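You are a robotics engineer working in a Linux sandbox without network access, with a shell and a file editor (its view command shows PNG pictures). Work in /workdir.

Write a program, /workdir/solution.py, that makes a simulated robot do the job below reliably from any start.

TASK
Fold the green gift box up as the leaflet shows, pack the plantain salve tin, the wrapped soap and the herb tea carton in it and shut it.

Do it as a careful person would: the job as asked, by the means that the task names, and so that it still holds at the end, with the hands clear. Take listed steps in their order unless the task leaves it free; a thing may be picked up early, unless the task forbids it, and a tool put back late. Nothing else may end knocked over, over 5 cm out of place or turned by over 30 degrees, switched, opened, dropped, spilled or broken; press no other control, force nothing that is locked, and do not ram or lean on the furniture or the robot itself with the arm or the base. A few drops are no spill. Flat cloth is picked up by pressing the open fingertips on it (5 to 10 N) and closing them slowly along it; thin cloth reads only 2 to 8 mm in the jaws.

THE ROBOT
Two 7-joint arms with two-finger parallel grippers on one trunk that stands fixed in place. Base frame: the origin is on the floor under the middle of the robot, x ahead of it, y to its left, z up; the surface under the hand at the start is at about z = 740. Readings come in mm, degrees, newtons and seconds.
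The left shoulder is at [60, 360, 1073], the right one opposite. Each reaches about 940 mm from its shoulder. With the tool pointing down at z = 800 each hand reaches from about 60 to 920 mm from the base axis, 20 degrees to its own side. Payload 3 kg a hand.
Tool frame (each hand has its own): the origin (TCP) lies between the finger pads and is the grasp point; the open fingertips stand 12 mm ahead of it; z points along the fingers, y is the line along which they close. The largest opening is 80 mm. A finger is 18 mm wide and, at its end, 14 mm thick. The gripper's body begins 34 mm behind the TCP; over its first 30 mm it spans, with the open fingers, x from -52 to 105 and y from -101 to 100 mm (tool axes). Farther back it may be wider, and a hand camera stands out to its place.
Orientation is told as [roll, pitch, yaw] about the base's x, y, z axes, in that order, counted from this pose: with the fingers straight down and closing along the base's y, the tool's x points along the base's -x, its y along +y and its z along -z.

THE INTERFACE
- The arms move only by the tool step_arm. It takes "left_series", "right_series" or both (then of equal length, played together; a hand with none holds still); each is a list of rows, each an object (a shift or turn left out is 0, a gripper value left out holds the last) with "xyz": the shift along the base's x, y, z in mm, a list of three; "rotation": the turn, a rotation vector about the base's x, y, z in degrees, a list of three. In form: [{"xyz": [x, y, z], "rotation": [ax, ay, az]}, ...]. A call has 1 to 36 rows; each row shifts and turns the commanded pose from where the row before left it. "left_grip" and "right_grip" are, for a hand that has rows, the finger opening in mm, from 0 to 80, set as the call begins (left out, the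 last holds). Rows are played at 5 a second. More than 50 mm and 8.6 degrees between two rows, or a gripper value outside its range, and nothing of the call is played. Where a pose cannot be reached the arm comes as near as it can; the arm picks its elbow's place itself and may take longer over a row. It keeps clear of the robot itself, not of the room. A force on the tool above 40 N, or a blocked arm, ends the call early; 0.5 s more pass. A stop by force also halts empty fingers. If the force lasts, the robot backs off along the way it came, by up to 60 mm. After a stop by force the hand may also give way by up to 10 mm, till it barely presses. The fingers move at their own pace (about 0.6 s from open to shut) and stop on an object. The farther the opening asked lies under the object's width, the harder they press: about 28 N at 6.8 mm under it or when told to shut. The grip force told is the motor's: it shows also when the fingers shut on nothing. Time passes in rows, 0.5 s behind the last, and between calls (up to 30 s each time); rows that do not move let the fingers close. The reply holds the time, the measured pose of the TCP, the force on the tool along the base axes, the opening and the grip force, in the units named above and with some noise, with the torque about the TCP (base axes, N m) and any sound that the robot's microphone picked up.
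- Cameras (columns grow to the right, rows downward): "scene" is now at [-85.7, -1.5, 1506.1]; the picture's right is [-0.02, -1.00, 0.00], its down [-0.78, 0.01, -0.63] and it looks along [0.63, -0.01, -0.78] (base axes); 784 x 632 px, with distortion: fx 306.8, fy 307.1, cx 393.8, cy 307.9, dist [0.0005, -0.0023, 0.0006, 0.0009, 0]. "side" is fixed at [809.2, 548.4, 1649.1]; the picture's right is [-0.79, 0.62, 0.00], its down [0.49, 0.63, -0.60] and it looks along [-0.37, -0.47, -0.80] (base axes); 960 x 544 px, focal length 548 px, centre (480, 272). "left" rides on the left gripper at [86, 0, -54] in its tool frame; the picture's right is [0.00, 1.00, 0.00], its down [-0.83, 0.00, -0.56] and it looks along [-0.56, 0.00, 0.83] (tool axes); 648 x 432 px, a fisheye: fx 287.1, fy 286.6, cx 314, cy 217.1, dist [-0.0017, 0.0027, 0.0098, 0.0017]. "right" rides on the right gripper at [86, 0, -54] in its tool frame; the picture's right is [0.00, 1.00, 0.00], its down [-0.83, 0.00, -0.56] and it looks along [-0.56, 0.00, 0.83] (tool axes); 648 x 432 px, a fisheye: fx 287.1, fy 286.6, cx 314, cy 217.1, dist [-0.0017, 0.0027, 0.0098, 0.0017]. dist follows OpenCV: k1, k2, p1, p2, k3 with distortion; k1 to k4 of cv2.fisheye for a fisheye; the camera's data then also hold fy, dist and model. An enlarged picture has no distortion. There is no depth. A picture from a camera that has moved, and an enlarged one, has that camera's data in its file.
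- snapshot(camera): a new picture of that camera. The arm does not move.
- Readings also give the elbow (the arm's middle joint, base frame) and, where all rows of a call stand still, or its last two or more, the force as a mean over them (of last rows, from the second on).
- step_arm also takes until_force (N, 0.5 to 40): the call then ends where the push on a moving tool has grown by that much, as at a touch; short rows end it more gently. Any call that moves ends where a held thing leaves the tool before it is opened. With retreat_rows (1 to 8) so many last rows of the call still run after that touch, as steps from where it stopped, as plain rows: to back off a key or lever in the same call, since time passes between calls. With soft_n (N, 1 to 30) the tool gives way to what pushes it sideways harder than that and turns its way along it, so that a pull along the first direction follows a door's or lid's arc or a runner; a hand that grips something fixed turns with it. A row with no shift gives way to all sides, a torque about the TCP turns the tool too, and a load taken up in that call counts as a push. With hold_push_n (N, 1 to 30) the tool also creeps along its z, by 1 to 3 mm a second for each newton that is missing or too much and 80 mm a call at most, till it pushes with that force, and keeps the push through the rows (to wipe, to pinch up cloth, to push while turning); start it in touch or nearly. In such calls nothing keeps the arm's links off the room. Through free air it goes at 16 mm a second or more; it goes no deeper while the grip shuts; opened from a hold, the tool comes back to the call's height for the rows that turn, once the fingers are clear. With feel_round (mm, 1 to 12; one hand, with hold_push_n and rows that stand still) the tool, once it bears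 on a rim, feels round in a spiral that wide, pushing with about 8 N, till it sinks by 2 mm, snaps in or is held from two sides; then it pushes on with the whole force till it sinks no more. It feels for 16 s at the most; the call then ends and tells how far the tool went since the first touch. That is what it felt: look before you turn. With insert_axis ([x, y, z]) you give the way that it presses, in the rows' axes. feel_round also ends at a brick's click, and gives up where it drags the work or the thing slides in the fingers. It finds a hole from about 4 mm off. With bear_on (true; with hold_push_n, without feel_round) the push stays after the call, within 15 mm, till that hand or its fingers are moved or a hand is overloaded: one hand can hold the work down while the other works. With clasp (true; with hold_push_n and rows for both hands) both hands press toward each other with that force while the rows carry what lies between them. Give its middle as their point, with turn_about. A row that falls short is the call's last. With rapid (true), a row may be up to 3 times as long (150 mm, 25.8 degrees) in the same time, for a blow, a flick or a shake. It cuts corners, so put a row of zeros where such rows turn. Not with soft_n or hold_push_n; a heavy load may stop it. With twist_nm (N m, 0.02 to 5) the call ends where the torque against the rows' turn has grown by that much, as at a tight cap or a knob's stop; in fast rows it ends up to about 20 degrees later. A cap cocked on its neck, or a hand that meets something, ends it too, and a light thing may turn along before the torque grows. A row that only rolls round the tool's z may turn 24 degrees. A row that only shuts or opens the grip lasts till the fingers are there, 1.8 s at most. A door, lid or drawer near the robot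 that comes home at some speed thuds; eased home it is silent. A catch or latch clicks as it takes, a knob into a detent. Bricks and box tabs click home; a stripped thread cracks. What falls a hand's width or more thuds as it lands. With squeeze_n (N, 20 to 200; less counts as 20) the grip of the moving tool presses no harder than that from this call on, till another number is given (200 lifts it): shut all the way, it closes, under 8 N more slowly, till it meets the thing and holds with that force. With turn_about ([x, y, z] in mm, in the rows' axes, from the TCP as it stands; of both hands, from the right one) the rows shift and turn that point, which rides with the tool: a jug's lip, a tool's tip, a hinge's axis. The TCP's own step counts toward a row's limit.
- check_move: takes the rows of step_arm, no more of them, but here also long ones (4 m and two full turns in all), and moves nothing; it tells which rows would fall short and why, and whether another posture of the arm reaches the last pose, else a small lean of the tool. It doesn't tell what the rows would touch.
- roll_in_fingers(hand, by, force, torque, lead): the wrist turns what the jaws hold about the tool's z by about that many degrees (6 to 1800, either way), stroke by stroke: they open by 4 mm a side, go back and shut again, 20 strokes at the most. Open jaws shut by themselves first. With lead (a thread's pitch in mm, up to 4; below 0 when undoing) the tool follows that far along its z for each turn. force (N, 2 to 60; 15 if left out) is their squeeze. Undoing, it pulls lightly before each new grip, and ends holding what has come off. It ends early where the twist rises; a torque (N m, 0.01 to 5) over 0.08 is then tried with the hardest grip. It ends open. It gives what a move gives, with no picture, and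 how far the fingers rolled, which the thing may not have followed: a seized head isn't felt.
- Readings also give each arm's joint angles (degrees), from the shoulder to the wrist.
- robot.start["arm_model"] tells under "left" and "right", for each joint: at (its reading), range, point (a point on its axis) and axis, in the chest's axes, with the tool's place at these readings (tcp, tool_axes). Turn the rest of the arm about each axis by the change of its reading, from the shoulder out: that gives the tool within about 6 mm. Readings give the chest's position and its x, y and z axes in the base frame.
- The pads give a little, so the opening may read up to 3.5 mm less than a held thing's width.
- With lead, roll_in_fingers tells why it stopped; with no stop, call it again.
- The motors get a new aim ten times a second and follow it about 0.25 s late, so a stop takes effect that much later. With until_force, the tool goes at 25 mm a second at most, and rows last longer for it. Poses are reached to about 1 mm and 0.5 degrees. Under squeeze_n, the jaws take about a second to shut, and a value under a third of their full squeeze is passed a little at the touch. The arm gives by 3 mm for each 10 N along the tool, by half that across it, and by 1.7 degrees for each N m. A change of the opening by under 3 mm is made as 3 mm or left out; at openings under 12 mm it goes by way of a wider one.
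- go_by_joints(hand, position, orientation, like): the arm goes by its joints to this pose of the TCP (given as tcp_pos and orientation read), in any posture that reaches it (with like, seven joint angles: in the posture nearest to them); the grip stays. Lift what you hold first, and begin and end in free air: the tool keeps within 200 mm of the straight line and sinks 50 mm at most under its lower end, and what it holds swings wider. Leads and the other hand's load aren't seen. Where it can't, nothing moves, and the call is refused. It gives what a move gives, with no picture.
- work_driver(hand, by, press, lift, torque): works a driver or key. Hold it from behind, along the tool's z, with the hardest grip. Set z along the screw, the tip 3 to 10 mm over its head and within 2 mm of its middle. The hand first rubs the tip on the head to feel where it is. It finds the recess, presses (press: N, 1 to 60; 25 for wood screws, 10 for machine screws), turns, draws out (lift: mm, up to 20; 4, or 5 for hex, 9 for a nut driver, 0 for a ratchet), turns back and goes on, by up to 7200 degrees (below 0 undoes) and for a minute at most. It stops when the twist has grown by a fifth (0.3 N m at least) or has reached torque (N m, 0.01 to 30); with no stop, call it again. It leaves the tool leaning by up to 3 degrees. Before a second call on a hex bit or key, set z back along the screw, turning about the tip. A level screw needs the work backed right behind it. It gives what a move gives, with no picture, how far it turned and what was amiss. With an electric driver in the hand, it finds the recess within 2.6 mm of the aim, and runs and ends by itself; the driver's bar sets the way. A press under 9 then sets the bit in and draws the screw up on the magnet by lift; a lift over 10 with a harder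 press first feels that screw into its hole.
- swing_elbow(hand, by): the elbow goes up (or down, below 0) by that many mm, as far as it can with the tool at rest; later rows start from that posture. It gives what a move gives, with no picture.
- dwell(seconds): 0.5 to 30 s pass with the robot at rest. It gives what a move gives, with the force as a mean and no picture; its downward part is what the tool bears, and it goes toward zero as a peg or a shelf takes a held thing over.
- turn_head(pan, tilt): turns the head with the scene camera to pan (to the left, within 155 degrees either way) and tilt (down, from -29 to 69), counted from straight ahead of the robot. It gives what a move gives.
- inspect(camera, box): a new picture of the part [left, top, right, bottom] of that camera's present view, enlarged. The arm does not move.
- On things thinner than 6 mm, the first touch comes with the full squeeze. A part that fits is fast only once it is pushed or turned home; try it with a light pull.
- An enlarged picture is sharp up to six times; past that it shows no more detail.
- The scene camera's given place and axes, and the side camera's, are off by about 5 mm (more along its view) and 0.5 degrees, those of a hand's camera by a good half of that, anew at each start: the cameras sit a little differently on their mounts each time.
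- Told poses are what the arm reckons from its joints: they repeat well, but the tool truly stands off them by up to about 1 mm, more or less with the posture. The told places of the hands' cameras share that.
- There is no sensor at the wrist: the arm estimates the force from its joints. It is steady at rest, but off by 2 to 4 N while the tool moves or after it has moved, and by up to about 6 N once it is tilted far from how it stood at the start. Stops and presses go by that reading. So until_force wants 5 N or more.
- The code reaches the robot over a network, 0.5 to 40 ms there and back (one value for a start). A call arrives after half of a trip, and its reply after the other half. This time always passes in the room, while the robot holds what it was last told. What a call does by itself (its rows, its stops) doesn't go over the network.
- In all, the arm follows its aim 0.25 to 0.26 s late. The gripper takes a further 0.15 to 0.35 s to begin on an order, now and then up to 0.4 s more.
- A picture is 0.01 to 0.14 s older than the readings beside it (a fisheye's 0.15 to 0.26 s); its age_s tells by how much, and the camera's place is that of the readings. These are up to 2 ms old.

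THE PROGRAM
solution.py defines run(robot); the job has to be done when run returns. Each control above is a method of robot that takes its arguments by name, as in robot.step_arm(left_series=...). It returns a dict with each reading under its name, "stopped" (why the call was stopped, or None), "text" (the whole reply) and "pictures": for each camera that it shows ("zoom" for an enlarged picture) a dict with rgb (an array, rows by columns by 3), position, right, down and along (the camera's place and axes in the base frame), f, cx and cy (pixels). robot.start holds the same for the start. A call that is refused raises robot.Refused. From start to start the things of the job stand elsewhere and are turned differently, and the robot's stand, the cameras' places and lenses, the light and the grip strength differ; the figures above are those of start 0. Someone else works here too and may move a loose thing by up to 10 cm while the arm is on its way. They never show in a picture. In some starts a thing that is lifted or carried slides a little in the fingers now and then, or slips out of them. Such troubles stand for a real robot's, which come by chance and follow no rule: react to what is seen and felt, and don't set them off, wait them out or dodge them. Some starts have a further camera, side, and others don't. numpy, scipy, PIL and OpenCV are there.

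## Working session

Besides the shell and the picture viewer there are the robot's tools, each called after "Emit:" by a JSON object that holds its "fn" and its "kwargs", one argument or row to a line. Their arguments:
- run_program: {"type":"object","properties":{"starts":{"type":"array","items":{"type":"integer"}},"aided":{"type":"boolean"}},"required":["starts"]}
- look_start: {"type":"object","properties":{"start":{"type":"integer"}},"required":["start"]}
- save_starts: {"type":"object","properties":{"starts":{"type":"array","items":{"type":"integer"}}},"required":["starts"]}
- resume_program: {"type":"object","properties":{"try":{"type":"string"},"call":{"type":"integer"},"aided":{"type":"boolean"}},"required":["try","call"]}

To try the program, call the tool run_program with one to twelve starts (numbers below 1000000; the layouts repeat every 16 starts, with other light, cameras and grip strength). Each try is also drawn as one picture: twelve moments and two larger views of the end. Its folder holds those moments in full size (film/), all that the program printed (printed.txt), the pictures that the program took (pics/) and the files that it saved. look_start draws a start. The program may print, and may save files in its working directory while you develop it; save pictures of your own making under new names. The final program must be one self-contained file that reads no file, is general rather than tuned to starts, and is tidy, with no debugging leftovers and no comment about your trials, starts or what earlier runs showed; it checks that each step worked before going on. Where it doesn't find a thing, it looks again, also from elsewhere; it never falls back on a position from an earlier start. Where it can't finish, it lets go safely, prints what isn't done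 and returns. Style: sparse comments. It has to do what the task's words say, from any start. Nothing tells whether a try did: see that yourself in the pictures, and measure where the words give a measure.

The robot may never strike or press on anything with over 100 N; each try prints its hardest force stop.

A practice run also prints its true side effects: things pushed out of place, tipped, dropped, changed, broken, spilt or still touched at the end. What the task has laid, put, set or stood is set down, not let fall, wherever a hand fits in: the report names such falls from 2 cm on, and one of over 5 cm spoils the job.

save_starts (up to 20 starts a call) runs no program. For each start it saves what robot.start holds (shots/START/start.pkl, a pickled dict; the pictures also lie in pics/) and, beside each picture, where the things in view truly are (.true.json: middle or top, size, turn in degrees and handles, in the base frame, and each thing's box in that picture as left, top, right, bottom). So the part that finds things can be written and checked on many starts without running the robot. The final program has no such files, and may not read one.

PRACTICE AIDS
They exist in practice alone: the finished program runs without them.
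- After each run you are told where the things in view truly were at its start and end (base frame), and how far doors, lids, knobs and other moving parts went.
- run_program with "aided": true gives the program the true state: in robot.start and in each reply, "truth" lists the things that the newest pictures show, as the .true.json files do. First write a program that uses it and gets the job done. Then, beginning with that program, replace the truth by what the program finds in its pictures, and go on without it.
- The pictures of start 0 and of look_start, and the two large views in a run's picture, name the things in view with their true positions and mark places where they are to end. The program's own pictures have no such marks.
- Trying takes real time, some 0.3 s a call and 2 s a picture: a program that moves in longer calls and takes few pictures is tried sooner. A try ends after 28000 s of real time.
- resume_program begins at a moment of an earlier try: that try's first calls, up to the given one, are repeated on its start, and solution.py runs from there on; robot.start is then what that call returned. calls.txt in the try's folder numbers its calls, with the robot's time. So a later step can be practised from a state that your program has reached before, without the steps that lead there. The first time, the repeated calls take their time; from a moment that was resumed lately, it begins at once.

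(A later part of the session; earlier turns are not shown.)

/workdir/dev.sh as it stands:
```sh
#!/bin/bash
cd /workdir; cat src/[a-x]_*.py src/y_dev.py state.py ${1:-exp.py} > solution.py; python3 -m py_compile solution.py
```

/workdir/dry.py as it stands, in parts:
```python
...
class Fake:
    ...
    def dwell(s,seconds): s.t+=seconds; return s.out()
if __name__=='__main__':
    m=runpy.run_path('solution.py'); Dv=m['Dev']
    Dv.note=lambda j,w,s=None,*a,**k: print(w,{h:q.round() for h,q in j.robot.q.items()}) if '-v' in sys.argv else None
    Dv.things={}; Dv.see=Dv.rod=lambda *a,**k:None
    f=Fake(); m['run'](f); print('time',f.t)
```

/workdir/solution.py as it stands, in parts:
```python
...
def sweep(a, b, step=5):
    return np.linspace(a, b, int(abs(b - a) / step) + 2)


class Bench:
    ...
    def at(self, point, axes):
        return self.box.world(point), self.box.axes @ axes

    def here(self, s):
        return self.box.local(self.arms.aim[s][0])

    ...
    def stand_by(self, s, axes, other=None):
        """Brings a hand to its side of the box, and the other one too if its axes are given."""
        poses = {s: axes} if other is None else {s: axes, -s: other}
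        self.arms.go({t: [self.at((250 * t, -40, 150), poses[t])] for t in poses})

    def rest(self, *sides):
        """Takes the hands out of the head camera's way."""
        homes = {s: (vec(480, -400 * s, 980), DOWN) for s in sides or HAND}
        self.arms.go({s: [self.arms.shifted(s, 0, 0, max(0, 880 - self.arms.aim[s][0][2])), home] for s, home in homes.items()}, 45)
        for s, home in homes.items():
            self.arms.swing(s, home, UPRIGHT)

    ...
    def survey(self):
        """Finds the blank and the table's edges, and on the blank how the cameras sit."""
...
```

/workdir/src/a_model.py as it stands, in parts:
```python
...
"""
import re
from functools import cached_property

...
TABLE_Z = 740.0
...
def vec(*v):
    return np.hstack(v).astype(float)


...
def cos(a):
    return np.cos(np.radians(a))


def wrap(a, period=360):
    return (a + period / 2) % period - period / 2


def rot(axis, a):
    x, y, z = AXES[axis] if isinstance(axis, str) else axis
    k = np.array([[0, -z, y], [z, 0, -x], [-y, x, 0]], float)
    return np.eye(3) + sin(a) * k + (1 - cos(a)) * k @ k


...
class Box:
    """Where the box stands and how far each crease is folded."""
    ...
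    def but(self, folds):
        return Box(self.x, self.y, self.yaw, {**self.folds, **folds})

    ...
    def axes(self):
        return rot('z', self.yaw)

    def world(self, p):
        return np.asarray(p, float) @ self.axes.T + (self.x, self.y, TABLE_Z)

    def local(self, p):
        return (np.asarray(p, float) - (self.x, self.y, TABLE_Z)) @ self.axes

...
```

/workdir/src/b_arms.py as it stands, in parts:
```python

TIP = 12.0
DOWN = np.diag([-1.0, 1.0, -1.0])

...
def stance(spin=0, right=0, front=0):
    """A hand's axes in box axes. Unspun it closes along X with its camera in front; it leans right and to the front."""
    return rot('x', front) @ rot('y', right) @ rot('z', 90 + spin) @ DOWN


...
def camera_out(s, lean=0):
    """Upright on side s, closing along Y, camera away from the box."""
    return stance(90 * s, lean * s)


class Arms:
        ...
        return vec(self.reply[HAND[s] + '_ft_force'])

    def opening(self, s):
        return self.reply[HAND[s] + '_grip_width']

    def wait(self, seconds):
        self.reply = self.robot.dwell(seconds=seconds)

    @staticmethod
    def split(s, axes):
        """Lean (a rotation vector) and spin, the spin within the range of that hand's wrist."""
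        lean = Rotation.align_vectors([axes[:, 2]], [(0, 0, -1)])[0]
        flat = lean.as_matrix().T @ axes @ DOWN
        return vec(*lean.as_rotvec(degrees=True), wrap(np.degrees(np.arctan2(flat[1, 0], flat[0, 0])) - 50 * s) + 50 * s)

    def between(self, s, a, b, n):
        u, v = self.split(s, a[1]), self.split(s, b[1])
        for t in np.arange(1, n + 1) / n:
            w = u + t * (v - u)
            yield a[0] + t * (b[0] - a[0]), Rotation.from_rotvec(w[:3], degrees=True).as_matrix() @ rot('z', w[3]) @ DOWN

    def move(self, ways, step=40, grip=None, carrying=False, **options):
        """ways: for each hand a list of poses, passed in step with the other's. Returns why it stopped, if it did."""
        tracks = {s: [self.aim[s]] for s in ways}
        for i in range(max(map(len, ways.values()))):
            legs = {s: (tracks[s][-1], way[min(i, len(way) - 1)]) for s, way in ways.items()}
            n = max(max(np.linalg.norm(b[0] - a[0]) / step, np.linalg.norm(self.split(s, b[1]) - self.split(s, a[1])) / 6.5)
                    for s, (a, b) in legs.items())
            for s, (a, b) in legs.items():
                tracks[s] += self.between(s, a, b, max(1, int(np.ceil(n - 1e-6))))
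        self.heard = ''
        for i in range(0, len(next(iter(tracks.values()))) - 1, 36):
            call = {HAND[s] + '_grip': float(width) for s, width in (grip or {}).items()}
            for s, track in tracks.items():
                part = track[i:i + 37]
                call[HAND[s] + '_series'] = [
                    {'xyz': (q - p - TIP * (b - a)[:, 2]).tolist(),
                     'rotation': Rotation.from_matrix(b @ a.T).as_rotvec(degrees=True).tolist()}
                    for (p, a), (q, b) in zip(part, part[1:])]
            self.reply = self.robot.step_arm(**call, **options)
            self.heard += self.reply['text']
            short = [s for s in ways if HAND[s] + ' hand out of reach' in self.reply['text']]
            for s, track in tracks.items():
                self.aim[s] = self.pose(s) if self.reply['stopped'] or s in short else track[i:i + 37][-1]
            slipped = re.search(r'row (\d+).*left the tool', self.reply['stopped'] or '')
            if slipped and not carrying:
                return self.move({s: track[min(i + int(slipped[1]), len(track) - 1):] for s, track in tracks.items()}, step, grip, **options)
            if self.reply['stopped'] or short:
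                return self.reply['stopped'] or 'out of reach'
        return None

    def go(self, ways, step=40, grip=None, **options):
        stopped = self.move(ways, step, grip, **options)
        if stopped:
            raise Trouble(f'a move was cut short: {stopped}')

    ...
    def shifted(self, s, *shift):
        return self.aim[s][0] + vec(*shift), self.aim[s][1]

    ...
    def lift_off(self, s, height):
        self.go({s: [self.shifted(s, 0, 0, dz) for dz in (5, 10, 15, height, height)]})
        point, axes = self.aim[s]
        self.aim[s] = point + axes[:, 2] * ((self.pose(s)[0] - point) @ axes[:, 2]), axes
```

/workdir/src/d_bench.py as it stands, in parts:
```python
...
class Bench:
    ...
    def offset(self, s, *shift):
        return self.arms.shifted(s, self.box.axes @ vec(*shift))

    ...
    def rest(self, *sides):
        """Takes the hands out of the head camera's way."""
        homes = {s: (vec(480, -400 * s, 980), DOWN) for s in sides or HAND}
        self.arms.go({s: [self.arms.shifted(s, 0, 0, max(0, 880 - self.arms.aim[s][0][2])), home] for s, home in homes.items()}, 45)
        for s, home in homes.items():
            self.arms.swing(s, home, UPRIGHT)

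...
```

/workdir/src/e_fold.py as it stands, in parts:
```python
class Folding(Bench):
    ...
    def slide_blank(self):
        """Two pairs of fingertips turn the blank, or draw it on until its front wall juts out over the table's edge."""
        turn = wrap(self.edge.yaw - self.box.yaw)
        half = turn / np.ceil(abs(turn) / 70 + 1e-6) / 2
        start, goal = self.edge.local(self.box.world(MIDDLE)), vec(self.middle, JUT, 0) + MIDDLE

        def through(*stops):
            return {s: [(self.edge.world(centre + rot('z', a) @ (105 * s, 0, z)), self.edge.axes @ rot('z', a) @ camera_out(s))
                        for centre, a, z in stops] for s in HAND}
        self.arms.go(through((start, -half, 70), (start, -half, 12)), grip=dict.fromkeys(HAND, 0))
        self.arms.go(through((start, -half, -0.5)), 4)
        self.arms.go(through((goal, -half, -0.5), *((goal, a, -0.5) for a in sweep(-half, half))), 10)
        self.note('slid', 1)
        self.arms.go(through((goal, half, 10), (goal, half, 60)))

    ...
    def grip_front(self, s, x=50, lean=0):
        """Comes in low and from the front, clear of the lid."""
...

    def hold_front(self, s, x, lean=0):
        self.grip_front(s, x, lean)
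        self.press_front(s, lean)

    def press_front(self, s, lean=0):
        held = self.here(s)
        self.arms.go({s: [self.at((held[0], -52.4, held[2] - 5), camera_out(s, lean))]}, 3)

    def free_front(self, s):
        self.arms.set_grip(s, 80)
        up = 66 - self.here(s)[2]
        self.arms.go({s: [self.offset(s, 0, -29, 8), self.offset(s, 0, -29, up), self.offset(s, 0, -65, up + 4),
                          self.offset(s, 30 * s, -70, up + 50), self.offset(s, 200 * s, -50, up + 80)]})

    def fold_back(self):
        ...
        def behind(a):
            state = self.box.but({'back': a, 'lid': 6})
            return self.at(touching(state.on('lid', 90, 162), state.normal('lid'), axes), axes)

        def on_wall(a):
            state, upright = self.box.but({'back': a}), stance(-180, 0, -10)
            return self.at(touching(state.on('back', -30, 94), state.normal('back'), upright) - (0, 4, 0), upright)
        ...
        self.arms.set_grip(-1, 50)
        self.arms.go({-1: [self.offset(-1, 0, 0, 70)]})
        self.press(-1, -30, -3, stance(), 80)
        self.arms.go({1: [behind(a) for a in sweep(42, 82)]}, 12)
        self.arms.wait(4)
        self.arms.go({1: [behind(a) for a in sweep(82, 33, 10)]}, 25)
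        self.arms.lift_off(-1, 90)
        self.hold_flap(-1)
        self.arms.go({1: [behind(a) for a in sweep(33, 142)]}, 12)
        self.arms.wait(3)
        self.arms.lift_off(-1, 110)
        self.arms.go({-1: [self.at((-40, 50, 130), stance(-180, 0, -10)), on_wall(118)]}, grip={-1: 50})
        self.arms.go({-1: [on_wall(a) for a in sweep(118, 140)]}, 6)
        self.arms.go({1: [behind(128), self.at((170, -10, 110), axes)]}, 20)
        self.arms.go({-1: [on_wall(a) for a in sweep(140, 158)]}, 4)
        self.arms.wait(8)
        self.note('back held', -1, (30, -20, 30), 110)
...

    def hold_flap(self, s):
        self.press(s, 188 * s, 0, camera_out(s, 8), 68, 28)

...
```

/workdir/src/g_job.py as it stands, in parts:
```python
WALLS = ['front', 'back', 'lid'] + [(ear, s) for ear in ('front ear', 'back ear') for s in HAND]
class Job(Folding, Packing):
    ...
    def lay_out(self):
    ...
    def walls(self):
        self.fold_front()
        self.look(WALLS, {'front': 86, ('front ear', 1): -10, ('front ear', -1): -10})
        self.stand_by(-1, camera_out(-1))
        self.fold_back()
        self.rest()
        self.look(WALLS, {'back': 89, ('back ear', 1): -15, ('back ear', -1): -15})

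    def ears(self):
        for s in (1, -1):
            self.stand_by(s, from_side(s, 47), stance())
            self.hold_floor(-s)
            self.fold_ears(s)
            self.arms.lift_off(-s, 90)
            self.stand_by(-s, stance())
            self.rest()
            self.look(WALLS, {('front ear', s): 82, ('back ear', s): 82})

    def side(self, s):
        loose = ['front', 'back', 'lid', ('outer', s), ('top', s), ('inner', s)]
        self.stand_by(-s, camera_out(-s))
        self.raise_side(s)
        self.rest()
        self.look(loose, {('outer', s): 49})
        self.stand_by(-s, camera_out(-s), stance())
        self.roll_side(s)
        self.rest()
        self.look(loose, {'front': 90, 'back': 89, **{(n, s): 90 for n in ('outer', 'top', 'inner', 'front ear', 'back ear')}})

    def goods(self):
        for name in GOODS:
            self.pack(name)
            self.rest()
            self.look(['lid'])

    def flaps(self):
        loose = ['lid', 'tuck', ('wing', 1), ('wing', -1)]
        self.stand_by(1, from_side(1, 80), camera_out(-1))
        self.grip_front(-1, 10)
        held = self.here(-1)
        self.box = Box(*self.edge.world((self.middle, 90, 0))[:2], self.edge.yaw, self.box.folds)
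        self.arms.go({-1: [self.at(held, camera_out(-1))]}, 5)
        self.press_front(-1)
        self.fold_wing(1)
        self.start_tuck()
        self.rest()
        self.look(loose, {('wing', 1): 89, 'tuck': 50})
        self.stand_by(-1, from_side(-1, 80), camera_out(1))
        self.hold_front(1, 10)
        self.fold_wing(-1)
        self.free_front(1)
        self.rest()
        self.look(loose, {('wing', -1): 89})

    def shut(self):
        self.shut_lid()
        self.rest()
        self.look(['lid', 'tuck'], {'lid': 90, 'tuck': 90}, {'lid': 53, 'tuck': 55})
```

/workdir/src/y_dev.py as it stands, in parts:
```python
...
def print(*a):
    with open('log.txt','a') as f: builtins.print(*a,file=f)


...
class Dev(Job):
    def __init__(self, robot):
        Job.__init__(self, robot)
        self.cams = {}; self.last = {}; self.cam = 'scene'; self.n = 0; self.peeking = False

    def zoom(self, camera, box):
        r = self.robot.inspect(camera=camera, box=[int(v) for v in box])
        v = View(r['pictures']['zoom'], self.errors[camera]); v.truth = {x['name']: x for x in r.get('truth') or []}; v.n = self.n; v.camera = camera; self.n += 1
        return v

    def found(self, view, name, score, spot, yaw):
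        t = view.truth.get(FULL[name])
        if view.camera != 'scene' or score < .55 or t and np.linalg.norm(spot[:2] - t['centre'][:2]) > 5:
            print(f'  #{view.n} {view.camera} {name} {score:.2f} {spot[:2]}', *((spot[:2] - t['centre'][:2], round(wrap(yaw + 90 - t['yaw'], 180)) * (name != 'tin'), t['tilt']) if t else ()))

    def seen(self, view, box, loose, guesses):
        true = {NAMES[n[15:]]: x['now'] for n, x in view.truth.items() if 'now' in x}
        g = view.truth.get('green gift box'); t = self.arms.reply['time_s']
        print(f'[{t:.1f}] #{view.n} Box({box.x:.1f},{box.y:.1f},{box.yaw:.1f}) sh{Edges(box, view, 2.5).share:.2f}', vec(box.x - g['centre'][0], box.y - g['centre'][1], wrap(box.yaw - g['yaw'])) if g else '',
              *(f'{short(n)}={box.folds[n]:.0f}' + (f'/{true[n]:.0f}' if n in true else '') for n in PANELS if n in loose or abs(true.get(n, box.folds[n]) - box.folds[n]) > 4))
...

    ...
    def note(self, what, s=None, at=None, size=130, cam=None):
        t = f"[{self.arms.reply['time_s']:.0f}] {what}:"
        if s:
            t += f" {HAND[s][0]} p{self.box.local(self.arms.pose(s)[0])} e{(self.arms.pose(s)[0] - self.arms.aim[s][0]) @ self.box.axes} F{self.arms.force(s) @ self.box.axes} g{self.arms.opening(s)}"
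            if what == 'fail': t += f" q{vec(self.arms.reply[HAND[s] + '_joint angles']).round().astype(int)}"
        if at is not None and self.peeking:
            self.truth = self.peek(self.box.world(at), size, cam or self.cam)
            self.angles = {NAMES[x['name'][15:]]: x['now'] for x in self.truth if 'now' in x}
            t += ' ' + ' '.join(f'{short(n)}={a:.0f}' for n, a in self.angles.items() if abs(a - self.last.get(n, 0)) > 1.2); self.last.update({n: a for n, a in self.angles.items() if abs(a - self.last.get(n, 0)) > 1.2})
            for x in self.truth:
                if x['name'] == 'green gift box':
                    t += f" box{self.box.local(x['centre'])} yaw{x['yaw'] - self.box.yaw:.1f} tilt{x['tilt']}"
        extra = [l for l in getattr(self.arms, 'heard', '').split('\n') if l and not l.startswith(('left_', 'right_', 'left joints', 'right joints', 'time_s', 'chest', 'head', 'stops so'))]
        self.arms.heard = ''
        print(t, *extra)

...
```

Emit:
{"fn": "resume_program", "kwargs": {
  "try": "049_start3",
  "call": 132,
  "aided": true
}}

```text
start 3: the program ran to its end; ended at 287 s after 65 calls; force stops 0; side effects: none; picture: runs/050_start3/film.png
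truly, at the start (base frame, mm): green gift box middle [644.0, 37.0, 741.0], turned 161.0 degrees; plantain salve tin middle [717.0, 247.0, 749.0], turned -151.0 degrees; green gift box inside top [643.0, 34.0, 743.0], turned 161.0 degrees; wrapped soap middle [510.0, 221.0, 749.0], turned 127.0 degrees; herb tea carton middle [749.0, -297.0, 749.0], turned 168.0 degrees; green gift box tuck flap middle [567.0, -186.0, 741.0], turned to -0.0 degrees (shut 90.0, open 0.0); green gift box right front ear middle [564.0, 150.0, 741.0], turned to -0.0 degrees (shut 90.0, open 0.0); green gift box lid middle [592.0, -114.0, 741.0], turned to -0.0 degrees (shut 90.0, open 0.0); green gift box left lid wing middle [688.0, -149.0, 741.0], turned to 0.0 degrees (shut 90.0, open 0.0); green gift box right inner wall middle [470.0, 98.0, 741.0], turned to 0.0 degrees (shut 90.0, open 0.0); green gift box right wall top middle [499.0, 88.0, 741.0], turned to 0.0 degrees (shut 90.0, open 0.0); green gift box right outer wall middle [529.0, 78.0, 741.0], turned to -0.0 degrees (shut 90.0, open 0.0); green gift box right lid wing middle [494.0, -81.0, 741.0], turned to 0.0 degrees (shut 90.0, open 0.0); green gift box back wall middle [618.0, -39.0, 741.0], turned to -0.0 degrees (shut 90.0, open 0.0); green gift box left back ear middle [725.0, -75.0, 741.0], turned to 0.0 degrees (shut 90.0, open 0.0); green gift box front wall middle [671.0, 113.0, 741.0], turned to 0.0 degrees (shut 90.0, open 0.0)
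truly, at the end (base frame, mm): green gift box middle [493.0, 2.0, 741.0], turned -99.0 degrees; plantain salve tin middle [722.0, 323.0, 749.0], turned -152.0 degrees; green gift box inside top [497.0, 2.0, 743.0], turned -99.0 degrees; wrapped soap middle [570.0, 324.0, 749.0], turned 178.0 degrees; herb tea carton middle [603.0, -326.0, 749.0], turned -179.0 degrees; green gift box right lid wing middle [527.0, -107.0, 850.0], turned to 1.3 degrees (shut 90.0, open 0.0); green gift box right back ear middle [535.0, -117.0, 769.0], turned to -18.5 degrees (shut 90.0, open 0.0); green gift box right inner wall middle [464.0, -180.0, 742.0], turned to -0.0 degrees (shut 90.0, open 0.0); green gift box right wall top middle [469.0, -149.0, 742.0], turned to 0.0 degrees (shut 90.0, open 0.0); green gift box right outer wall middle [474.0, -118.0, 742.0], turned to 0.0 degrees (shut 90.0, open 0.0); green gift box left inner wall middle [522.0, 185.0, 742.0], turned to 0.1 degrees (shut 90.0, open 0.0); green gift box left lid wing middle [560.0, 96.0, 850.0], turned to 0.1 degrees (shut 90.0, open 0.0); green gift box left front ear middle [453.0, 123.0, 768.0], turned to -8.4 degrees (shut 90.0, open 0.0); green gift box lid middle [544.0, -6.0, 849.0], turned to 1.5 degrees (shut 90.0, open 0.0); green gift box left wall top middle [517.0, 154.0, 742.0], turned to -0.1 degrees (shut 90.0, open 0.0); green gift box back wall middle [545.0, -6.0, 770.0], turned to 89.9 degrees (shut 90.0, open 0.0)
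truly, parts that move: green gift box tuck flap turns from 90 (shut) to 0 (open) degrees: -0 at the start, -0 to 0.1 on the way, 0.1 at the end; green gift box right front ear turns from 90 (shut) to 0 (open) degrees: -0 at the start, -22.1 to -0 on the way, -8.8 at the end; green gift box lid turns from 90 (shut) to 0 (open) degrees: -0 at the start, -0.2 to 10.7 on the way, 1.5 at the end; green gift box left lid wing turns from 90 (shut) to 0 (open) degrees: 0 at the start, 0 to 0.1 on the way, 0.1 at the end; green gift box right inner wall turns from 90 (shut) to 0 (open) degrees: 0 at the start, 0 to 0 on the way, -0 at the end; green gift box right wall top turns from 90 (shut) to 0 (open) degrees: 0 at the start, 0 to 0 on the way, 0 at the end; green gift box right outer wall turns from 90 (shut) to 0 (open) degrees: -0 at the start, -0 to 0.7 on the way, 0 at the end; green gift box right lid wing turns from 90 (shut) to 0 (open) degrees: 0 at the start, 0 to 8.3 on the way, 1.3 at the end
```

```bash
cd /workdir && cut -c1-200 runs/050_start3/log.txt | sed 's/  */ /g; s/\[ /[/g'
```

```text
[205] fold_back:700 l[-251 -41 150]F[0 1 -1] r[200 150 90]F[-1 -1 -1]: feL=-9 box[-0.5 -1.1 2. ] yaw-360.3 tilt0
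[208] grip_front:670 l[-31 -83 41]F[-1 0 0] r[200 149 90]F[-2 -1 -3]: front=85 feR=-9 box[-0.5 -1.1 2. ] yaw-360.3 tilt0
[209] grip_front:672 l[-32 -55 34]F[0 0 0] r[200 149 90]F[-2 -1 -3]: box[-0.5 -1.1 2. ] yaw-360.3 tilt0
[212] grip_front:673 l[-31 -54 34]F[0 1 0] r[200 149 90]F[-2 -1 -3]: front=90 box[-0.4 -2.1 2. ] yaw-360.3 tilt0
[212] grip front: l p[-31.3 -54.4 33.8] e[-1.3 -0. 0.4] F[-0.2 0.6 0. ] g2.9
[215] fold_back:707 l[-31 -70 146]F[-1 0 -1] r[200 149 90]F[-2 -1 -2]: front=52 box[-1.6 1.8 117. ] yaw-359.3 tilt2
[216] fold_back:708 l[-31 -70 146]F[-1 1 -1] r[91 144 62]F[-1 0 -2]: box[-1.7 2.8 117. ] yaw-359.3 tilt2
[219] fold_back:709 l[-31 -50 36]F[-1 1 2] r[91 145 62]F[-2 0 -3]: wingR=4 front=111 box[-1.5 -1.2 21. ] yaw-360.3 tilt21
[221] fold_back:710 l[-31 -50 35]F[-1 -1 0] r[91 145 62]F[-2 0 -3]: front=85 outerL=2 box[-1.4 -2.2 25. ] yaw-361.3 tilt17
[222] fold_back:711 l[-31 -50 105]F[1 1 -1] r[91 145 62]F[-3 1 -3]: box[-2.4 -3.2 24. ] yaw-361.3 tilt16
[226] press:552 l[-31 -2 17]F[-2 1 8] r[91 145 61]F[-2 0 -6]: wingR=7 back=14 outerL=3 lid=5 box[-2.4 -3.2 13. ] yaw-359.3 tilt13
[227] press:553 l[-30 0 8]F[-2 4 8] r[91 145 61]F[-1 -1 -6]: back=30 outerL=1 box[-2.4 -2.2 6. ] yaw-359.3 tilt4
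[229] press:554 l[-30 0 3]F[-2 -1 23] r[91 145 62]F[-1 0 -5]: back=37 box[-2.4 -2.2 1. ] yaw-359.3 tilt0
[231] fold_back:713 l[-30 0 3]F[-2 -1 23] r[90 77 110]F[-2 2 -4]: wingR=4 back=81 lid=6 box[-2.4 -2.2 1. ] yaw-359.3 tilt0
[238] fold_back:715 l[-30 0 3]F[-1 -1 23] r[89 151 52]F[-2 -1 -2]: wingR=1 back=40 lid=1 box[-2.4 -2.2 1. ] yaw-359.3 tilt0
[239] fold_back:716 l[-31 -3 84]F[0 0 -1] r[89 151 52]F[-2 -1 -2]: box[-3.3 -4.3 1. ] yaw-359.3 tilt0
[243] press:552 l[-189 0 14]F[0 1 0] r[90 151 52]F[-1 -1 -2]: box[-3.3 -4.3 1. ] yaw-359.3 tilt0
[244] press:553 l[-189 0 5]F[-1 0 5] r[90 151 52]F[-2 -1 -1]: outerL=-0 box[-3.3 -4.3 2. ] yaw-359.3 tilt0
[246] press:554 l[-189 0 4]F[-5 -9 28] r[90 151 52]F[-2 -1 -1]: box[-2.3 -4.2 2. ] yaw-359.3 tilt0
[251] fold_back:718 l[-189 1 4]F[-4 -7 28] r[90 -30 78]F[-2 2 0]: wingR=6 beR=-2 beL=-2 lid=11 box[-2.3 -5.2 2. ] yaw-360.3 tilt0
[257] fold_back:720 l[-188 0 104]F[0 1 -1] r[90 -30 78]F[-2 1 0]: beR=-5 lid=9 box[-2.3 -5.2 2. ] yaw-360.3 tilt0
[261] fold_back:721 l[-31 35 41]F[0 0 -1] r[90 -30 78]F[-3 1 0]: back=138 beL=-5 box[-1.3 -5.2 2. ] yaw-361.3 tilt0
[262] fold_back:722 l[-31 21 33]F[-1 2 2] r[90 -30 78]F[-2 0 0]: wingR=5 lid=7 box[-1.2 -6.2 1. ] yaw-360.3 tilt0
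[264] fold_back:723 l[-30 21 33]F[-2 1 5] r[171 -12 110]F[-4 0 -2]: lid=2 wingR=1 box[-1.2 -7.2 1. ] yaw-360.3 tilt0
[266] fold_back:724 l[-31 17 30]F[-2 8 20] r[170 -12 110]F[-4 0 -2]: back=144 beL=-13 beR=-13 box[-1.2 -7.2 1. ] yaw-360.3 tilt0
[274] back held: l p[-30.5 13.4 25.2] e[-0.5 2.6 5.5] F[-2. 3.1 12.5] g50.0
[276] fold_back:727 l[-30 13 25]F[-1 3 11] r[90 -18 89]F[-2 0 -2]: back=151 beR=-39 beL=-39 box[-1.2 -7.2 1. ] yaw-360.3 tilt0
[280] fold_back:728 l[-61 71 130]F[-1 1 -1] r[90 -18 89]F[-2 0 -1]: beR=-18 back=132 beL=-18 box[-1.1 -9.2 1. ] yaw-362.3 tilt0
[284] stand_by:559 l[-250 -39 149]F[0 1 -1] r[90 -18 89]F[-2 0 -2]: back=128 box[0. -12.1 1. ] yaw-365.3 tilt0
[286] fold_back:730 l[-250 -40 149]F[0 2 0] r[90 96 104]F[-2 -1 -2]: back=90 box[-0.9 -14.1 1. ] yaw-366.3 tilt0
[287] fold_back:731 l[-250 -40 149]F[0 1 -1] r[170 96 103]F[-2 -1 -2]: box[-0.9 -14.1 1. ] yaw-366.3 tilt0
```

```bash
cd /workdir && grep -rhoi "stopped in.*" runs/*/printed.txt | cut -c1-260| sed 's/[0-9.]\+/N/g; s/\[.*//' | sort | uniq -c | sort -rn | head -8; python3 - <<'E'
s=open('src/b_arms.py').read()
a=s.index("            slipped = re.search"); b=s.index("            if self.reply['stopped'] or short:")
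s=s[:a]+'''            let_slip = 'left the tool' in (self.reply['stopped'] or '') and not carrying
            if let_slip or 'passed its limit' in (self.reply['stopped'] or '') and again:
                nearest = i + np.argmin(sum(np.linalg.norm([p - self.aim[s][0] for p, _ in track[i:i + 37][:-1]], axis=1)
                                            for s, track in tracks.items()))
                heard = self.heard
                stopped = self.move({s: track[nearest + 1:] for s, track in tracks.items()}, step if let_slip else min(step, 8),
                                    grip, carrying, again and let_slip, **options)
                self.heard += heard
                return stopped
'''+s[b:]
s=s.replace("carrying=False, **options):","carrying=False, again=True, **options):")
s=s.replace('''"""ways: for each hand a list of poses, passed in step with the other's. Returns why it stopped, if it did."""''','''"""ways: for each hand a list of poses, passed in step with the other's. Returns why it stopped, if it did.

        After a jolt it tries the rest once more, slowly.
        """''')
open('src/b_arms.py','w').write(s)
s=open('src/a_model.py').read(); open('src/a_model.py','w').write(s.replace('import re\n',''))
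s=open('src/e_fold.py').read()
a=s.index("        self.arms.go({1: [behind(a) for a in sweep(33, 142)]}, 12)"); b=s.index("    def hold_flap")
s=s[:a]+'''        self.arms.go({1: [behind(a) for a in sweep(33, 150)]}, 12)
        self.arms.wait(4)
        self.arms.lift_off(-1, 100)
        self.arms.go({-1: [self.at((-40, 45, 115), stance(-180, 0, -10)), on_wall(128)]}, grip={-1: 50})
        self.arms.go({-1: [on_wall(a) for a in sweep(128, 158)]}, 4)
        self.arms.wait(8)
        self.note('back held', -1, (30, -20, 30), 110)
        self.arms.go({-1: [on_wall(a) for a in sweep(158, 128, 10)] + [self.at((-60, 60, 120), stance(-180, 0, -10)),
                                                                       self.at((-270, 60, 150), stance(-160))]})
        self.arms.go({1: [behind(a) for a in sweep(150, 72, 10)] + [(behind(72)[0] + self.box.axes @ (80, 0, 0), behind(72)[1])]}, 20)

'''+s[b:]
s=s.replace('''    def hold_front(self''','''    def bring(self, depth):
        """Draws the box by its front wall to this far from the table's edge, square to it."""
        self.grip_front(-1, 10)
        held = self.here(-1)
        self.box = Box(*self.edge.world((self.middle, depth, 0))[:2], self.edge.yaw, self.box.folds)
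        self.arms.go({-1: [self.at(held, camera_out(-1))]}, 5)

    def hold_front(self''')
s=s.replace("half = turn / np.ceil(abs(turn) / 70 + 1e-6) / 2","half = np.clip(0.65 * turn, -35, 35)  # the fingertips slip")
open('src/e_fold.py','w').write(s)
s=open('src/g_job.py').read()
a=s.index("        self.grip_front(-1, 10)"); b=s.index("        self.press_front(-1)")
s=s[:a]+"        self.bring(90)\n"+s[b:]
s=s.replace('''    def ears(self):
        for s in (1, -1):
''','''    def straighten(self):
        x, y, _ = self.edge.local(self.box.world((0, 0, 0)))
        if abs(x - self.middle) > 20 or not 60 < y < 95 or abs(wrap(self.box.yaw - self.edge.yaw)) > 6:
            self.stand_by(-1, camera_out(-1))
            self.bring(78)
            self.free_front(-1)
            self.rest()
            self.look(WALLS)

    def ears(self):
        for s in (1, -1):
            self.straighten()
''').replace('''('inner', s)]
        self.stand_by(-s''','''('inner', s)]
        self.straighten()
        self.stand_by(-s''')
open('src/g_job.py','w').write(s)
E
cat > exp.py <<'E'

def main(j,A):
    j.survey(); j.lay_out(); j.walls(); j.ears(); j.side(1); j.side(-1); j.goods(); j.flaps(); j.shut()
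E
sed -i "s/yaw{x\['yaw'\] - self.box.yaw:.1f}/yaw{wrap(x['yaw'] - self.box.yaw):.1f}/" src/y_dev.py
cat > dry.py.new <<'E'
E
python3 - <<'E'
s=open('/workdir/dry.py').read()
s=s[:s.index("if __name__")]+'''if __name__=='__main__':
    m=runpy.run_path('solution.py'); Dv=m['Dev']; Box=m['Box']
    Dv.note=Dv.rod=lambda *a,**k:None
    def look(j,loose=(),*g): j.box=j.box.but(g[0] if g else {})
    Dv.look=look
    for x,yaw,mid in eval(sys.argv[1]):
        print('==',x,yaw,mid); f=Fake(); j=Dv(f); j.edge=Box(x,0,yaw); j.middle=mid; j.box=Box(*j.edge.world((mid,72,0))[:2],yaw+60)
        j.rest(); j.slide_blank(); j.box=Box(j.box.x,j.box.y,yaw); j.rest(); j.walls(); j.ears(); j.side(1); j.side(-1); j.flaps(); j.shut()
'''
open('/workdir/dry.py','w').write(s)
E
rm dry.py.new; ./dev.sh; time python3 dry.py "(325,-90,0),(330,-84,-60),(335,-97,0),(505,-95,0),(500,-85,-60)"
```

```text
      5 stopped in row N (right hand): the force on the tool passed its limit at N N (the readings are from after the stop); the commanded pose is now the measured one
      4 stopped in row N (right hand): the held thing left the tool; the commanded pose is now the measured one
      4 stopped in row N (right hand): the force on the tool passed its limit at N N (the readings are from after the stop); the commanded pose is now the measured one 
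      3 stopped in row N (left hand): the force on the tool passed its limit at N N (the readings are from after the stop); the commanded pose is now the measured one
      1 stopped in row N (right hand): the held thing left the tool; the commanded pose is now the measured one 
== 325 -90 0
IK left ('side:1073', 'roll_side:827') 2 jump 6 [345. 198. 904.] [ 43. -22. -18. 172.  10.  24. -73.]
IK left ('side:1074', 'rest:572') 23 jump 4 [345. 232. 910.] [ 32. -26. -12. 172.  13.  28. -81.]
IK right ('side:1073', 'roll_side:827') 2 jump 6 [ 345. -198.  904.] [ 43. -22. -18. 172.  10.  24. -73.]
IK right ('side:1074', 'rest:572') 23 jump 4 [ 345. -232.  910.] [ 31. -26. -12. 172.  13.  28. -81.]
IK left ('flaps:1089', 'start_tuck:870', 'free_front:702') 3 jump 23 [297. 119. 873.] [-74.  27.  87. 172. -56.   1. -22.]
IK left ('flaps:1090', 'rest:572') 38 jump 3 [313. 255. 897.] [-122.   91.   83.  172.  -80.   69.  -39.]
IK right ('flaps:1095', 'free_front:702') 2 jump 5 [ 309. -176.  892.] [ 29. -21.  10. 172.   7.  29. -58.]
IK right ('flaps:1096', 'rest:572') 30 jump 6 [ 313. -210.  898.] [ 19. -26.  16. 172.  13.  31. -68.]
== 330 -84 -60
IK left ('walls:1040', 'stand_by:567') 22 jump 4 [353. 325. 916.] [ 16. -30. -13. 172. -11.  36. -57.]
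IK left ('walls:1041', 'fold_back:717', 'grip_front:678') 20 jump 17 [321. 283. 898.] [ 63. -50. -65. 172. -60.  53. -28.]
IK left ('ears:1057', 'stand_by:567') 8 jump 1 [360. 329. 920.] [  2. -29.   5. 172.   4.  36.   8.]
IK left ('ears:1058', 'hold_floor:748', 'press:560') 4 jump 11 [339. 276. 891.] [-25. -34.  55. 172.  47.  39.  -9.]
IK left ('ears:1061', 'stand_by:567') 3 jump 8 [339. 276. 892.] [-25. -35.  55. 172.  47.  40.  -9.]
IK left ('ears:1062', 'rest:572') 8 jump 7 [329. 312. 902.] [-40. -58.  69. 172.  65.  60. -26.]
IK left ('side:1068', 'stand_by:567') 22 jump 4 [353. 325. 916.] [ 16. -30. -13. 172. -11.  36. -57.]
IK left ('side:1069', 'raise_side:779', 'grip_front:678') 20 jump 17 [321. 285. 898.] [ 63. -51. -65. 172. -61.  54. -28.]
IK left ('side:1072', 'stand_by:567') 22 jump 4 [353. 325. 916.] [ 16. -30. -13. 172. -11.  36. -57.]
IK left ('roll_side:809', 'hold_front:692', 'grip_front:678') 23 jump 18 [321. 287. 898.] [ 63. -54. -68. 172. -63.  56. -28.]
IK left ('side:1073', 'roll_side:827') 13 jump 9 [322. 259. 904.] [ 69. -78. -82. 172. -76.  68. -23.]
IK left ('side:1074', 'rest:572') 25 jump 3 [319. 293. 910.] [ 61. -89. -83. 172. -77.  79. -29.]
IK left ('side:1073', 'roll_side:808') 4 jump 8 [346. 301. 894.] [-28. -34.  53. 172.  45.  39. -12.]
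IK left ('flaps:1085', 'stand_by:567') 18 jump 3 [355. 326. 917.] [ 16. -29. -12. 172. -10.  36. -57.]
IK left ('flaps:1086', 'bring:686', 'grip_front:678') 13 jump 12 [323. 284. 898.] [ 65. -54. -67. 172. -63.  57. -27.]
IK left ('flaps:1089', 'start_tuck:870', 'free_front:702') 54 jump 17 [283. 175. 873.] [ 83. -53. -96. 172. -88.  26. -10.]
IK left ('flaps:1090', 'rest:572') 118 jump 0 [285. 312. 897.] [  27.  -97. -101.  172.  -79.   82.  -53.]
== 335 -97 0
IK right ('ears:1057', 'stand_by:567') 2 jump 5 [ 352. -277.  910.] [  2. -22.  -1. 172.  65.  46.  33.]
IK right ('ears:1061', 'stand_by:567') 9 jump 9 [ 336. -252.  902.] [ -7. -30.  38. 172.  31.  36.   7.]
IK right ('ears:1062', 'rest:572') 5 jump 4 [ 336. -252.  902.] [-10. -31.  42. 172.  35.  37.   5.]
IK right ('side:1070', 'rest:572') 12 jump 14 [ 337. -262.  884.] [  1.  -3. -17. 172.  90.  71.  11.]
IK right ('side:1072', 'stand_by:567') 9 jump 3 [ 346. -262.  908.] [  8. -26.  15. 172.  12.  33.  18.]
IK right ('side:1068', 'stand_by:567') 9 jump 3 [ 347. -263.  909.] [ 22. -26.  -4. 172.  -3.  33. -56.]
IK right ('side:1069', 'raise_side:779', 'grip_front:678') 19 jump 4 [ 329. -225.  898.] [ 29. -24.  -4. 172.  -3.  30. -54.]
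IK right ('side:1069', 'raise_side:796') 12 jump 6 [ 327. -216.  894.] [ 21. -23.  10. 172.   7.  29. -60.]
IK right ('roll_side:809', 'hold_front:692', 'grip_front:678') 28 jump 4 [ 328. -227.  898.] [ 30. -25.  -5. 172.  -2.  29. -56.]
IK right ('side:1073', 'roll_side:827') 36 jump 12 [ 330. -199.  904.] [ 34. -25.  -4. 172.  20.  24. -71.]
IK right ('side:1074', 'rest:572') 28 jump 21 [ 326. -233.  910.] [ -7. -35.  40. 172.  54.  40. -99.]
IK left ('flaps:1089', 'start_tuck:870', 'free_front:702') 3 jump 12 [329. 155. 879.] [-87.  33.  97. 172. -29.  12. -58.]
IK right ('flaps:1095', 'free_front:702') 16 jump 6 [ 297. -173.  892.] [ 29. -22.  12. 172.  10.  29. -51.]
IK right ('flaps:1096', 'rest:572') 39 jump 18 [ 297. -207.  898.] [  6. -32.  38. 172.  34.  36. -72.]
== 505 -95 0
== 500 -85 -60
real	0m13.405s
user	0m13.074s
sys	0m0.179s
```

```bash
cd /workdir && python3 - <<'E'
s=open('src/b_arms.py').read()
s=s.replace('''            yield a[0] + t * (b[0] - a[0]), Rotation.from_rotvec(w[:3], degrees=True).as_matrix() @ rot('z', w[3]) @ DOWN
''','''            axes = Rotation.from_rotvec(w[:3], degrees=True).as_matrix() @ rot('z', w[3]) @ DOWN
            yield self.uncramped(s, a[0] + t * (b[0] - a[0]), axes)
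''').replace('''    def between(self''','''    @staticmethod
    def uncramped(s, point, axes):
        """Moves a pose ahead if its wrist is nearer to the shoulder than the elbow can bend."""
        x, y, z = point - WRIST * axes[:, 2] - (60, -360 * s, 1073)
        return point + (max(0, np.sqrt(max(0, 342 ** 2 - y * y - z * z)) - x), 0, 0), axes

    def between(self''').replace("TIP = 12.0\n","TIP, WRIST = 12.0, 222.0  # from the fingertips back to the TCP and to the wrist\n")
s=s.replace("legs = {s: (tracks[s][-1], way[min(i, len(way) - 1)]) for","legs = {s: (tracks[s][-1], self.uncramped(s, *way[min(i, len(way) - 1)])) for")
open('src/b_arms.py','w').write(s)
s=open('src/e_fold.py').read()
s=s.replace('''        up = 66 - self.here(s)[2]
''','''        x, y, z = self.here(s)
        up = 66 - z
''').replace('''self.offset(s, 30 * s, -70, up + 50), self.offset(s, 200 * s, -50, up + 80)]})''','''self.at((x + 30 * s, y - 65, 116), camera_out(s)), self.at((250 * s, -50, 150), camera_out(s))]})''')
open('src/e_fold.py','w').write(s)
s=open('dry.py').read()
s=s.replace("    for x,yaw,mid in","""    U=m['Arms'].uncramped; seen=set()
    def un(s,p,a):
        r=U(s,p,a); w=tuple(f'{f.name}:{f.lineno}' for f in traceback.extract_stack() if 'solution' in f.filename and f.name not in('move','go','between'))
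        if r[0][0]-p[0]>(1 if p[2]<840 else 35) and (x,w) not in seen: seen.add((x,w)); print('shift',w[-2:],p.round(),round(r[0][0]-p[0]))
        return r
    m['Arms'].uncramped=staticmethod(un)
    for x,yaw,mid in""")
open('dry.py','w').write(s)
E
./dev.sh; python3 dry.py "(325,-90,0),(335,-85,-50),(335,-97,0)"
```

```text
== 325 -90 0
shift ('walls:1046', 'fold_front:662') [266. -28. 905.] 44
shift ('walls:1046', 'fold_front:676') [267. -28. 910.] 46
shift ('ears:1065', 'stand_by:574') [ 357. -250.  890.] 39
shift ('ears:1067', 'fold_ears:770') [ 337. -160.  754.] 19
shift ('ears:1067', 'fold_ears:771') [ 310. -128.  751.] 38
shift ('side:1077', 'raise_side:797') [ 361. -180.  787.] 5
shift ('side:1077', 'raise_side:801') [361. -90. 839.] 35
shift ('side:1078', 'rest:579') [ 369. -248.  880.] 39
shift ('hold_front:699', 'grip_front:685') [283.  60. 810.] 1
shift ('side:1081', 'roll_side:835') [345. 230. 898.] 44
shift ('start_tuck:878', 'free_front:710') [298.  50. 810.] 25
== 335 -85 -50
shift ('walls:1048', 'stand_by:574') [341. 302. 890.] 54
shift ('walls:1049', 'fold_back:730') [330.  80. 886.] 39
shift ('walls:1049', 'fold_back:732') [330.  80. 796.] 10
shift ('hold_flap:753', 'press:567') [386. 243. 824.] 6
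shift ('ears:1065', 'stand_by:574') [341. 302. 890.] 54
shift ('ears:1067', 'fold_ears:770') [ 318. -103.  751.] 9
shift ('ears:1069', 'stand_by:574') [341. 302. 890.] 54
shift ('ears:1067', 'fold_ears:771') [305. 176. 751.] 65
shift ('ears:1067', 'fold_ears:772') [359. 208. 754.] 13
shift ('ears:1067', 'fold_ears:777') [386. 245. 830.] 14
shift ('side:1076', 'stand_by:574') [341. 302. 890.] 54
shift ('side:1077', 'raise_side:804') [330. 266. 882.] 57
shift ('side:1080', 'stand_by:574') [341. 302. 890.] 54
shift ('hold_front:699', 'grip_front:685') [269. 105. 856.] 65
shift ('side:1081', 'roll_side:835') [330. 281. 898.] 72
shift ('side:1077', 'raise_side:786') [344. 312. 850.] 41
shift ('side:1077', 'raise_side:793') [350. 246. 779.] 14
shift ('side:1077', 'raise_side:795') [350. 236. 779.] 16
shift ('side:1077', 'raise_side:797') [350. 236. 779.] 16
shift ('side:1077', 'raise_side:801') [359. 143. 839.] 62
shift ('side:1081', 'roll_side:816') [374. 280. 803.] 15
shift ('side:1081', 'roll_side:819') [374. 280. 803.] 15
shift ('flaps:1093', 'stand_by:574') [341. 302. 890.] 54
shift ('start_tuck:878', 'free_front:710') [335. 100. 779.] 21
== 335 -97 0
shift ('side:1078', 'rest:579') [ 386. -251.  880.] 48
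shift ('flaps:1103', 'free_front:710') [ 344. -253.  890.] 38
```

```bash
cd /workdir && grep -rhoi ".\{60\}out of reach.\{0,200\}" runs/*/printed.txt | head -3;  grep -rhi "out of reach" runs/*/printed.txt | head -3 | cut -c1-400; python3 - <<'E'
s=open('src/b_arms.py').read()
s=s.replace('''            axes = Rotation.from_rotvec(w[:3], degrees=True).as_matrix() @ rot('z', w[3]) @ DOWN
            yield self.uncramped(s, a[0] + t * (b[0] - a[0]), axes)
''','''            yield a[0] + t * (b[0] - a[0]), Rotation.from_rotvec(w[:3], degrees=True).as_matrix() @ rot('z', w[3]) @ DOWN
''')
a=s.index('        """Moves a pose ahead'); b=s.index("    def between")
s=s[:a]+'''        """Moves an upright pose in free air ahead if it is nearer to the shoulder than the elbow can bend."""
        if point[2] < TABLE_Z + 125 or axes[2, 2] > -cos(20):
            return point, axes
        return vec(max(point[0], np.interp(-s * point[1], (100, 250), (330, 420))), point[1:]), axes

'''+s[b:]
s=s.replace("TIP, WRIST = 12.0, 222.0  # from the fingertips back to the TCP and to the wrist\n","TIP = 12.0  # from the TCP to the fingertips\n")
open('src/b_arms.py','w').write(s)
E
./dev.sh; python3 dry.py "(325,-90,0),(335,-85,-50),(335,-97,0)" | grep -v stand_by
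```

```text
right hand out of reach, approached as far as the arm can: row 6 (row 6: the arm is stretched; short by 5.0 mm and 1.0 degrees)
<run_path>.Trouble: a move was cut short: out of reach
<run_path>.Trouble: a move was cut short: out of reach
== 325 -90 0
shift ('side:1077', 'raise_side:804') [344. 215. 882.] 55
shift ('side:1081', 'roll_side:835') [345. 230. 898.] 63
shift ('start_tuck:878', 'free_front:710') [365. 250. 890.] 55
shift ('flaps:1103', 'free_front:710') [ 365. -250.  890.] 55
== 335 -85 -50
IK left ('walls:1049', 'fold_back:730') 6 jump 25 [323.  79. 895.] [ 162.   29. -107.  167.  -42.    6.   14.]
shift ('side:1077', 'raise_side:804') [330. 266. 882.] 90
IK left ('roll_side:817', 'hold_front:699', 'grip_front:685') 2 jump 5 [336. 194. 883.] [ 30. -17.   1. 172.  16.  21. -68.]
shift ('side:1081', 'roll_side:835') [330. 281. 898.] 90
shift ('side:1081', 'roll_side:816') [374. 280. 873.] 46
shift ('start_tuck:878', 'free_front:710') [349. 302. 890.] 71
== 335 -97 0
IK right ('side:1078', 'rest:579') 12 jump 14 [ 337. -262.  884.] [  1.  -3. -17. 172.  90.  71.  11.]
shift ('flaps:1103', 'free_front:710') [ 344. -253.  890.] 76
```

```bash
cd /workdir && python3 - <<'E'
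s=open('src/b_arms.py').read()
s=s.replace('''            if self.reply['stopped'] or short:
                return''','''            if self.reply['stopped'] or any(np.linalg.norm(self.aim[s][0] - tracks[s][-1][0]) > 10 for s in short):
                return''')
open('src/b_arms.py','w').write(s)
s=open('src/d_bench.py').read()
s=s.replace("        self.arms.go({s: [self.arms.shifted(s, 0, 0, max(0, 880","        self.arms.move({s: [self.arms.shifted(s, 0, 0, max(0, 880")
open('src/d_bench.py','w').write(s)
s=open('src/y_dev.py').read()
s=s.replace("self.n = 0; self.peeking = False\n","""self.n = 0; self.peeking = False
        import traceback
        class Spy:
            def __getattr__(_, k): return getattr(robot, k)
            def step_arm(_, **k):
                r = robot.step_arm(**k)
                extra = [l[:150] for l in r['text'].split('\\n') if l and not l.startswith(('left_', 'right_', 'left joints', 'right joints', 'time_s', 'chest', 'head', 'stops so'))]
                if extra: print(f"[{r['time_s']:.1f}] !", [f'{f.name}:{f.lineno}' for f in traceback.extract_stack() if f.name not in ('step_arm', 'move', 'go', 'traced')][-2:], *extra)
                return r
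        self.arms.robot = Spy()
""")
s=s.replace("        print(t, *extra)","        print(t)")
a=s.index("        extra = [l for l in getattr"); b=s.index("        print(t)")
s=s[:a]+s[b:]
open('src/y_dev.py','w').write(s)
E
./dev.sh; cat > l.sh <<'E'
#!/bin/bash
# l.sh RUN [grep]
for d in /workdir/runs/$1*; do echo == $(basename $d); cat $d/log.txt | sed 's/  */ /g; s/\[ /[/g; s/array//g' | grep -E "${2:-.}" | cut -c1-${3:-210}; done
E
chmod +x l.sh
```

```text
(no output)
```

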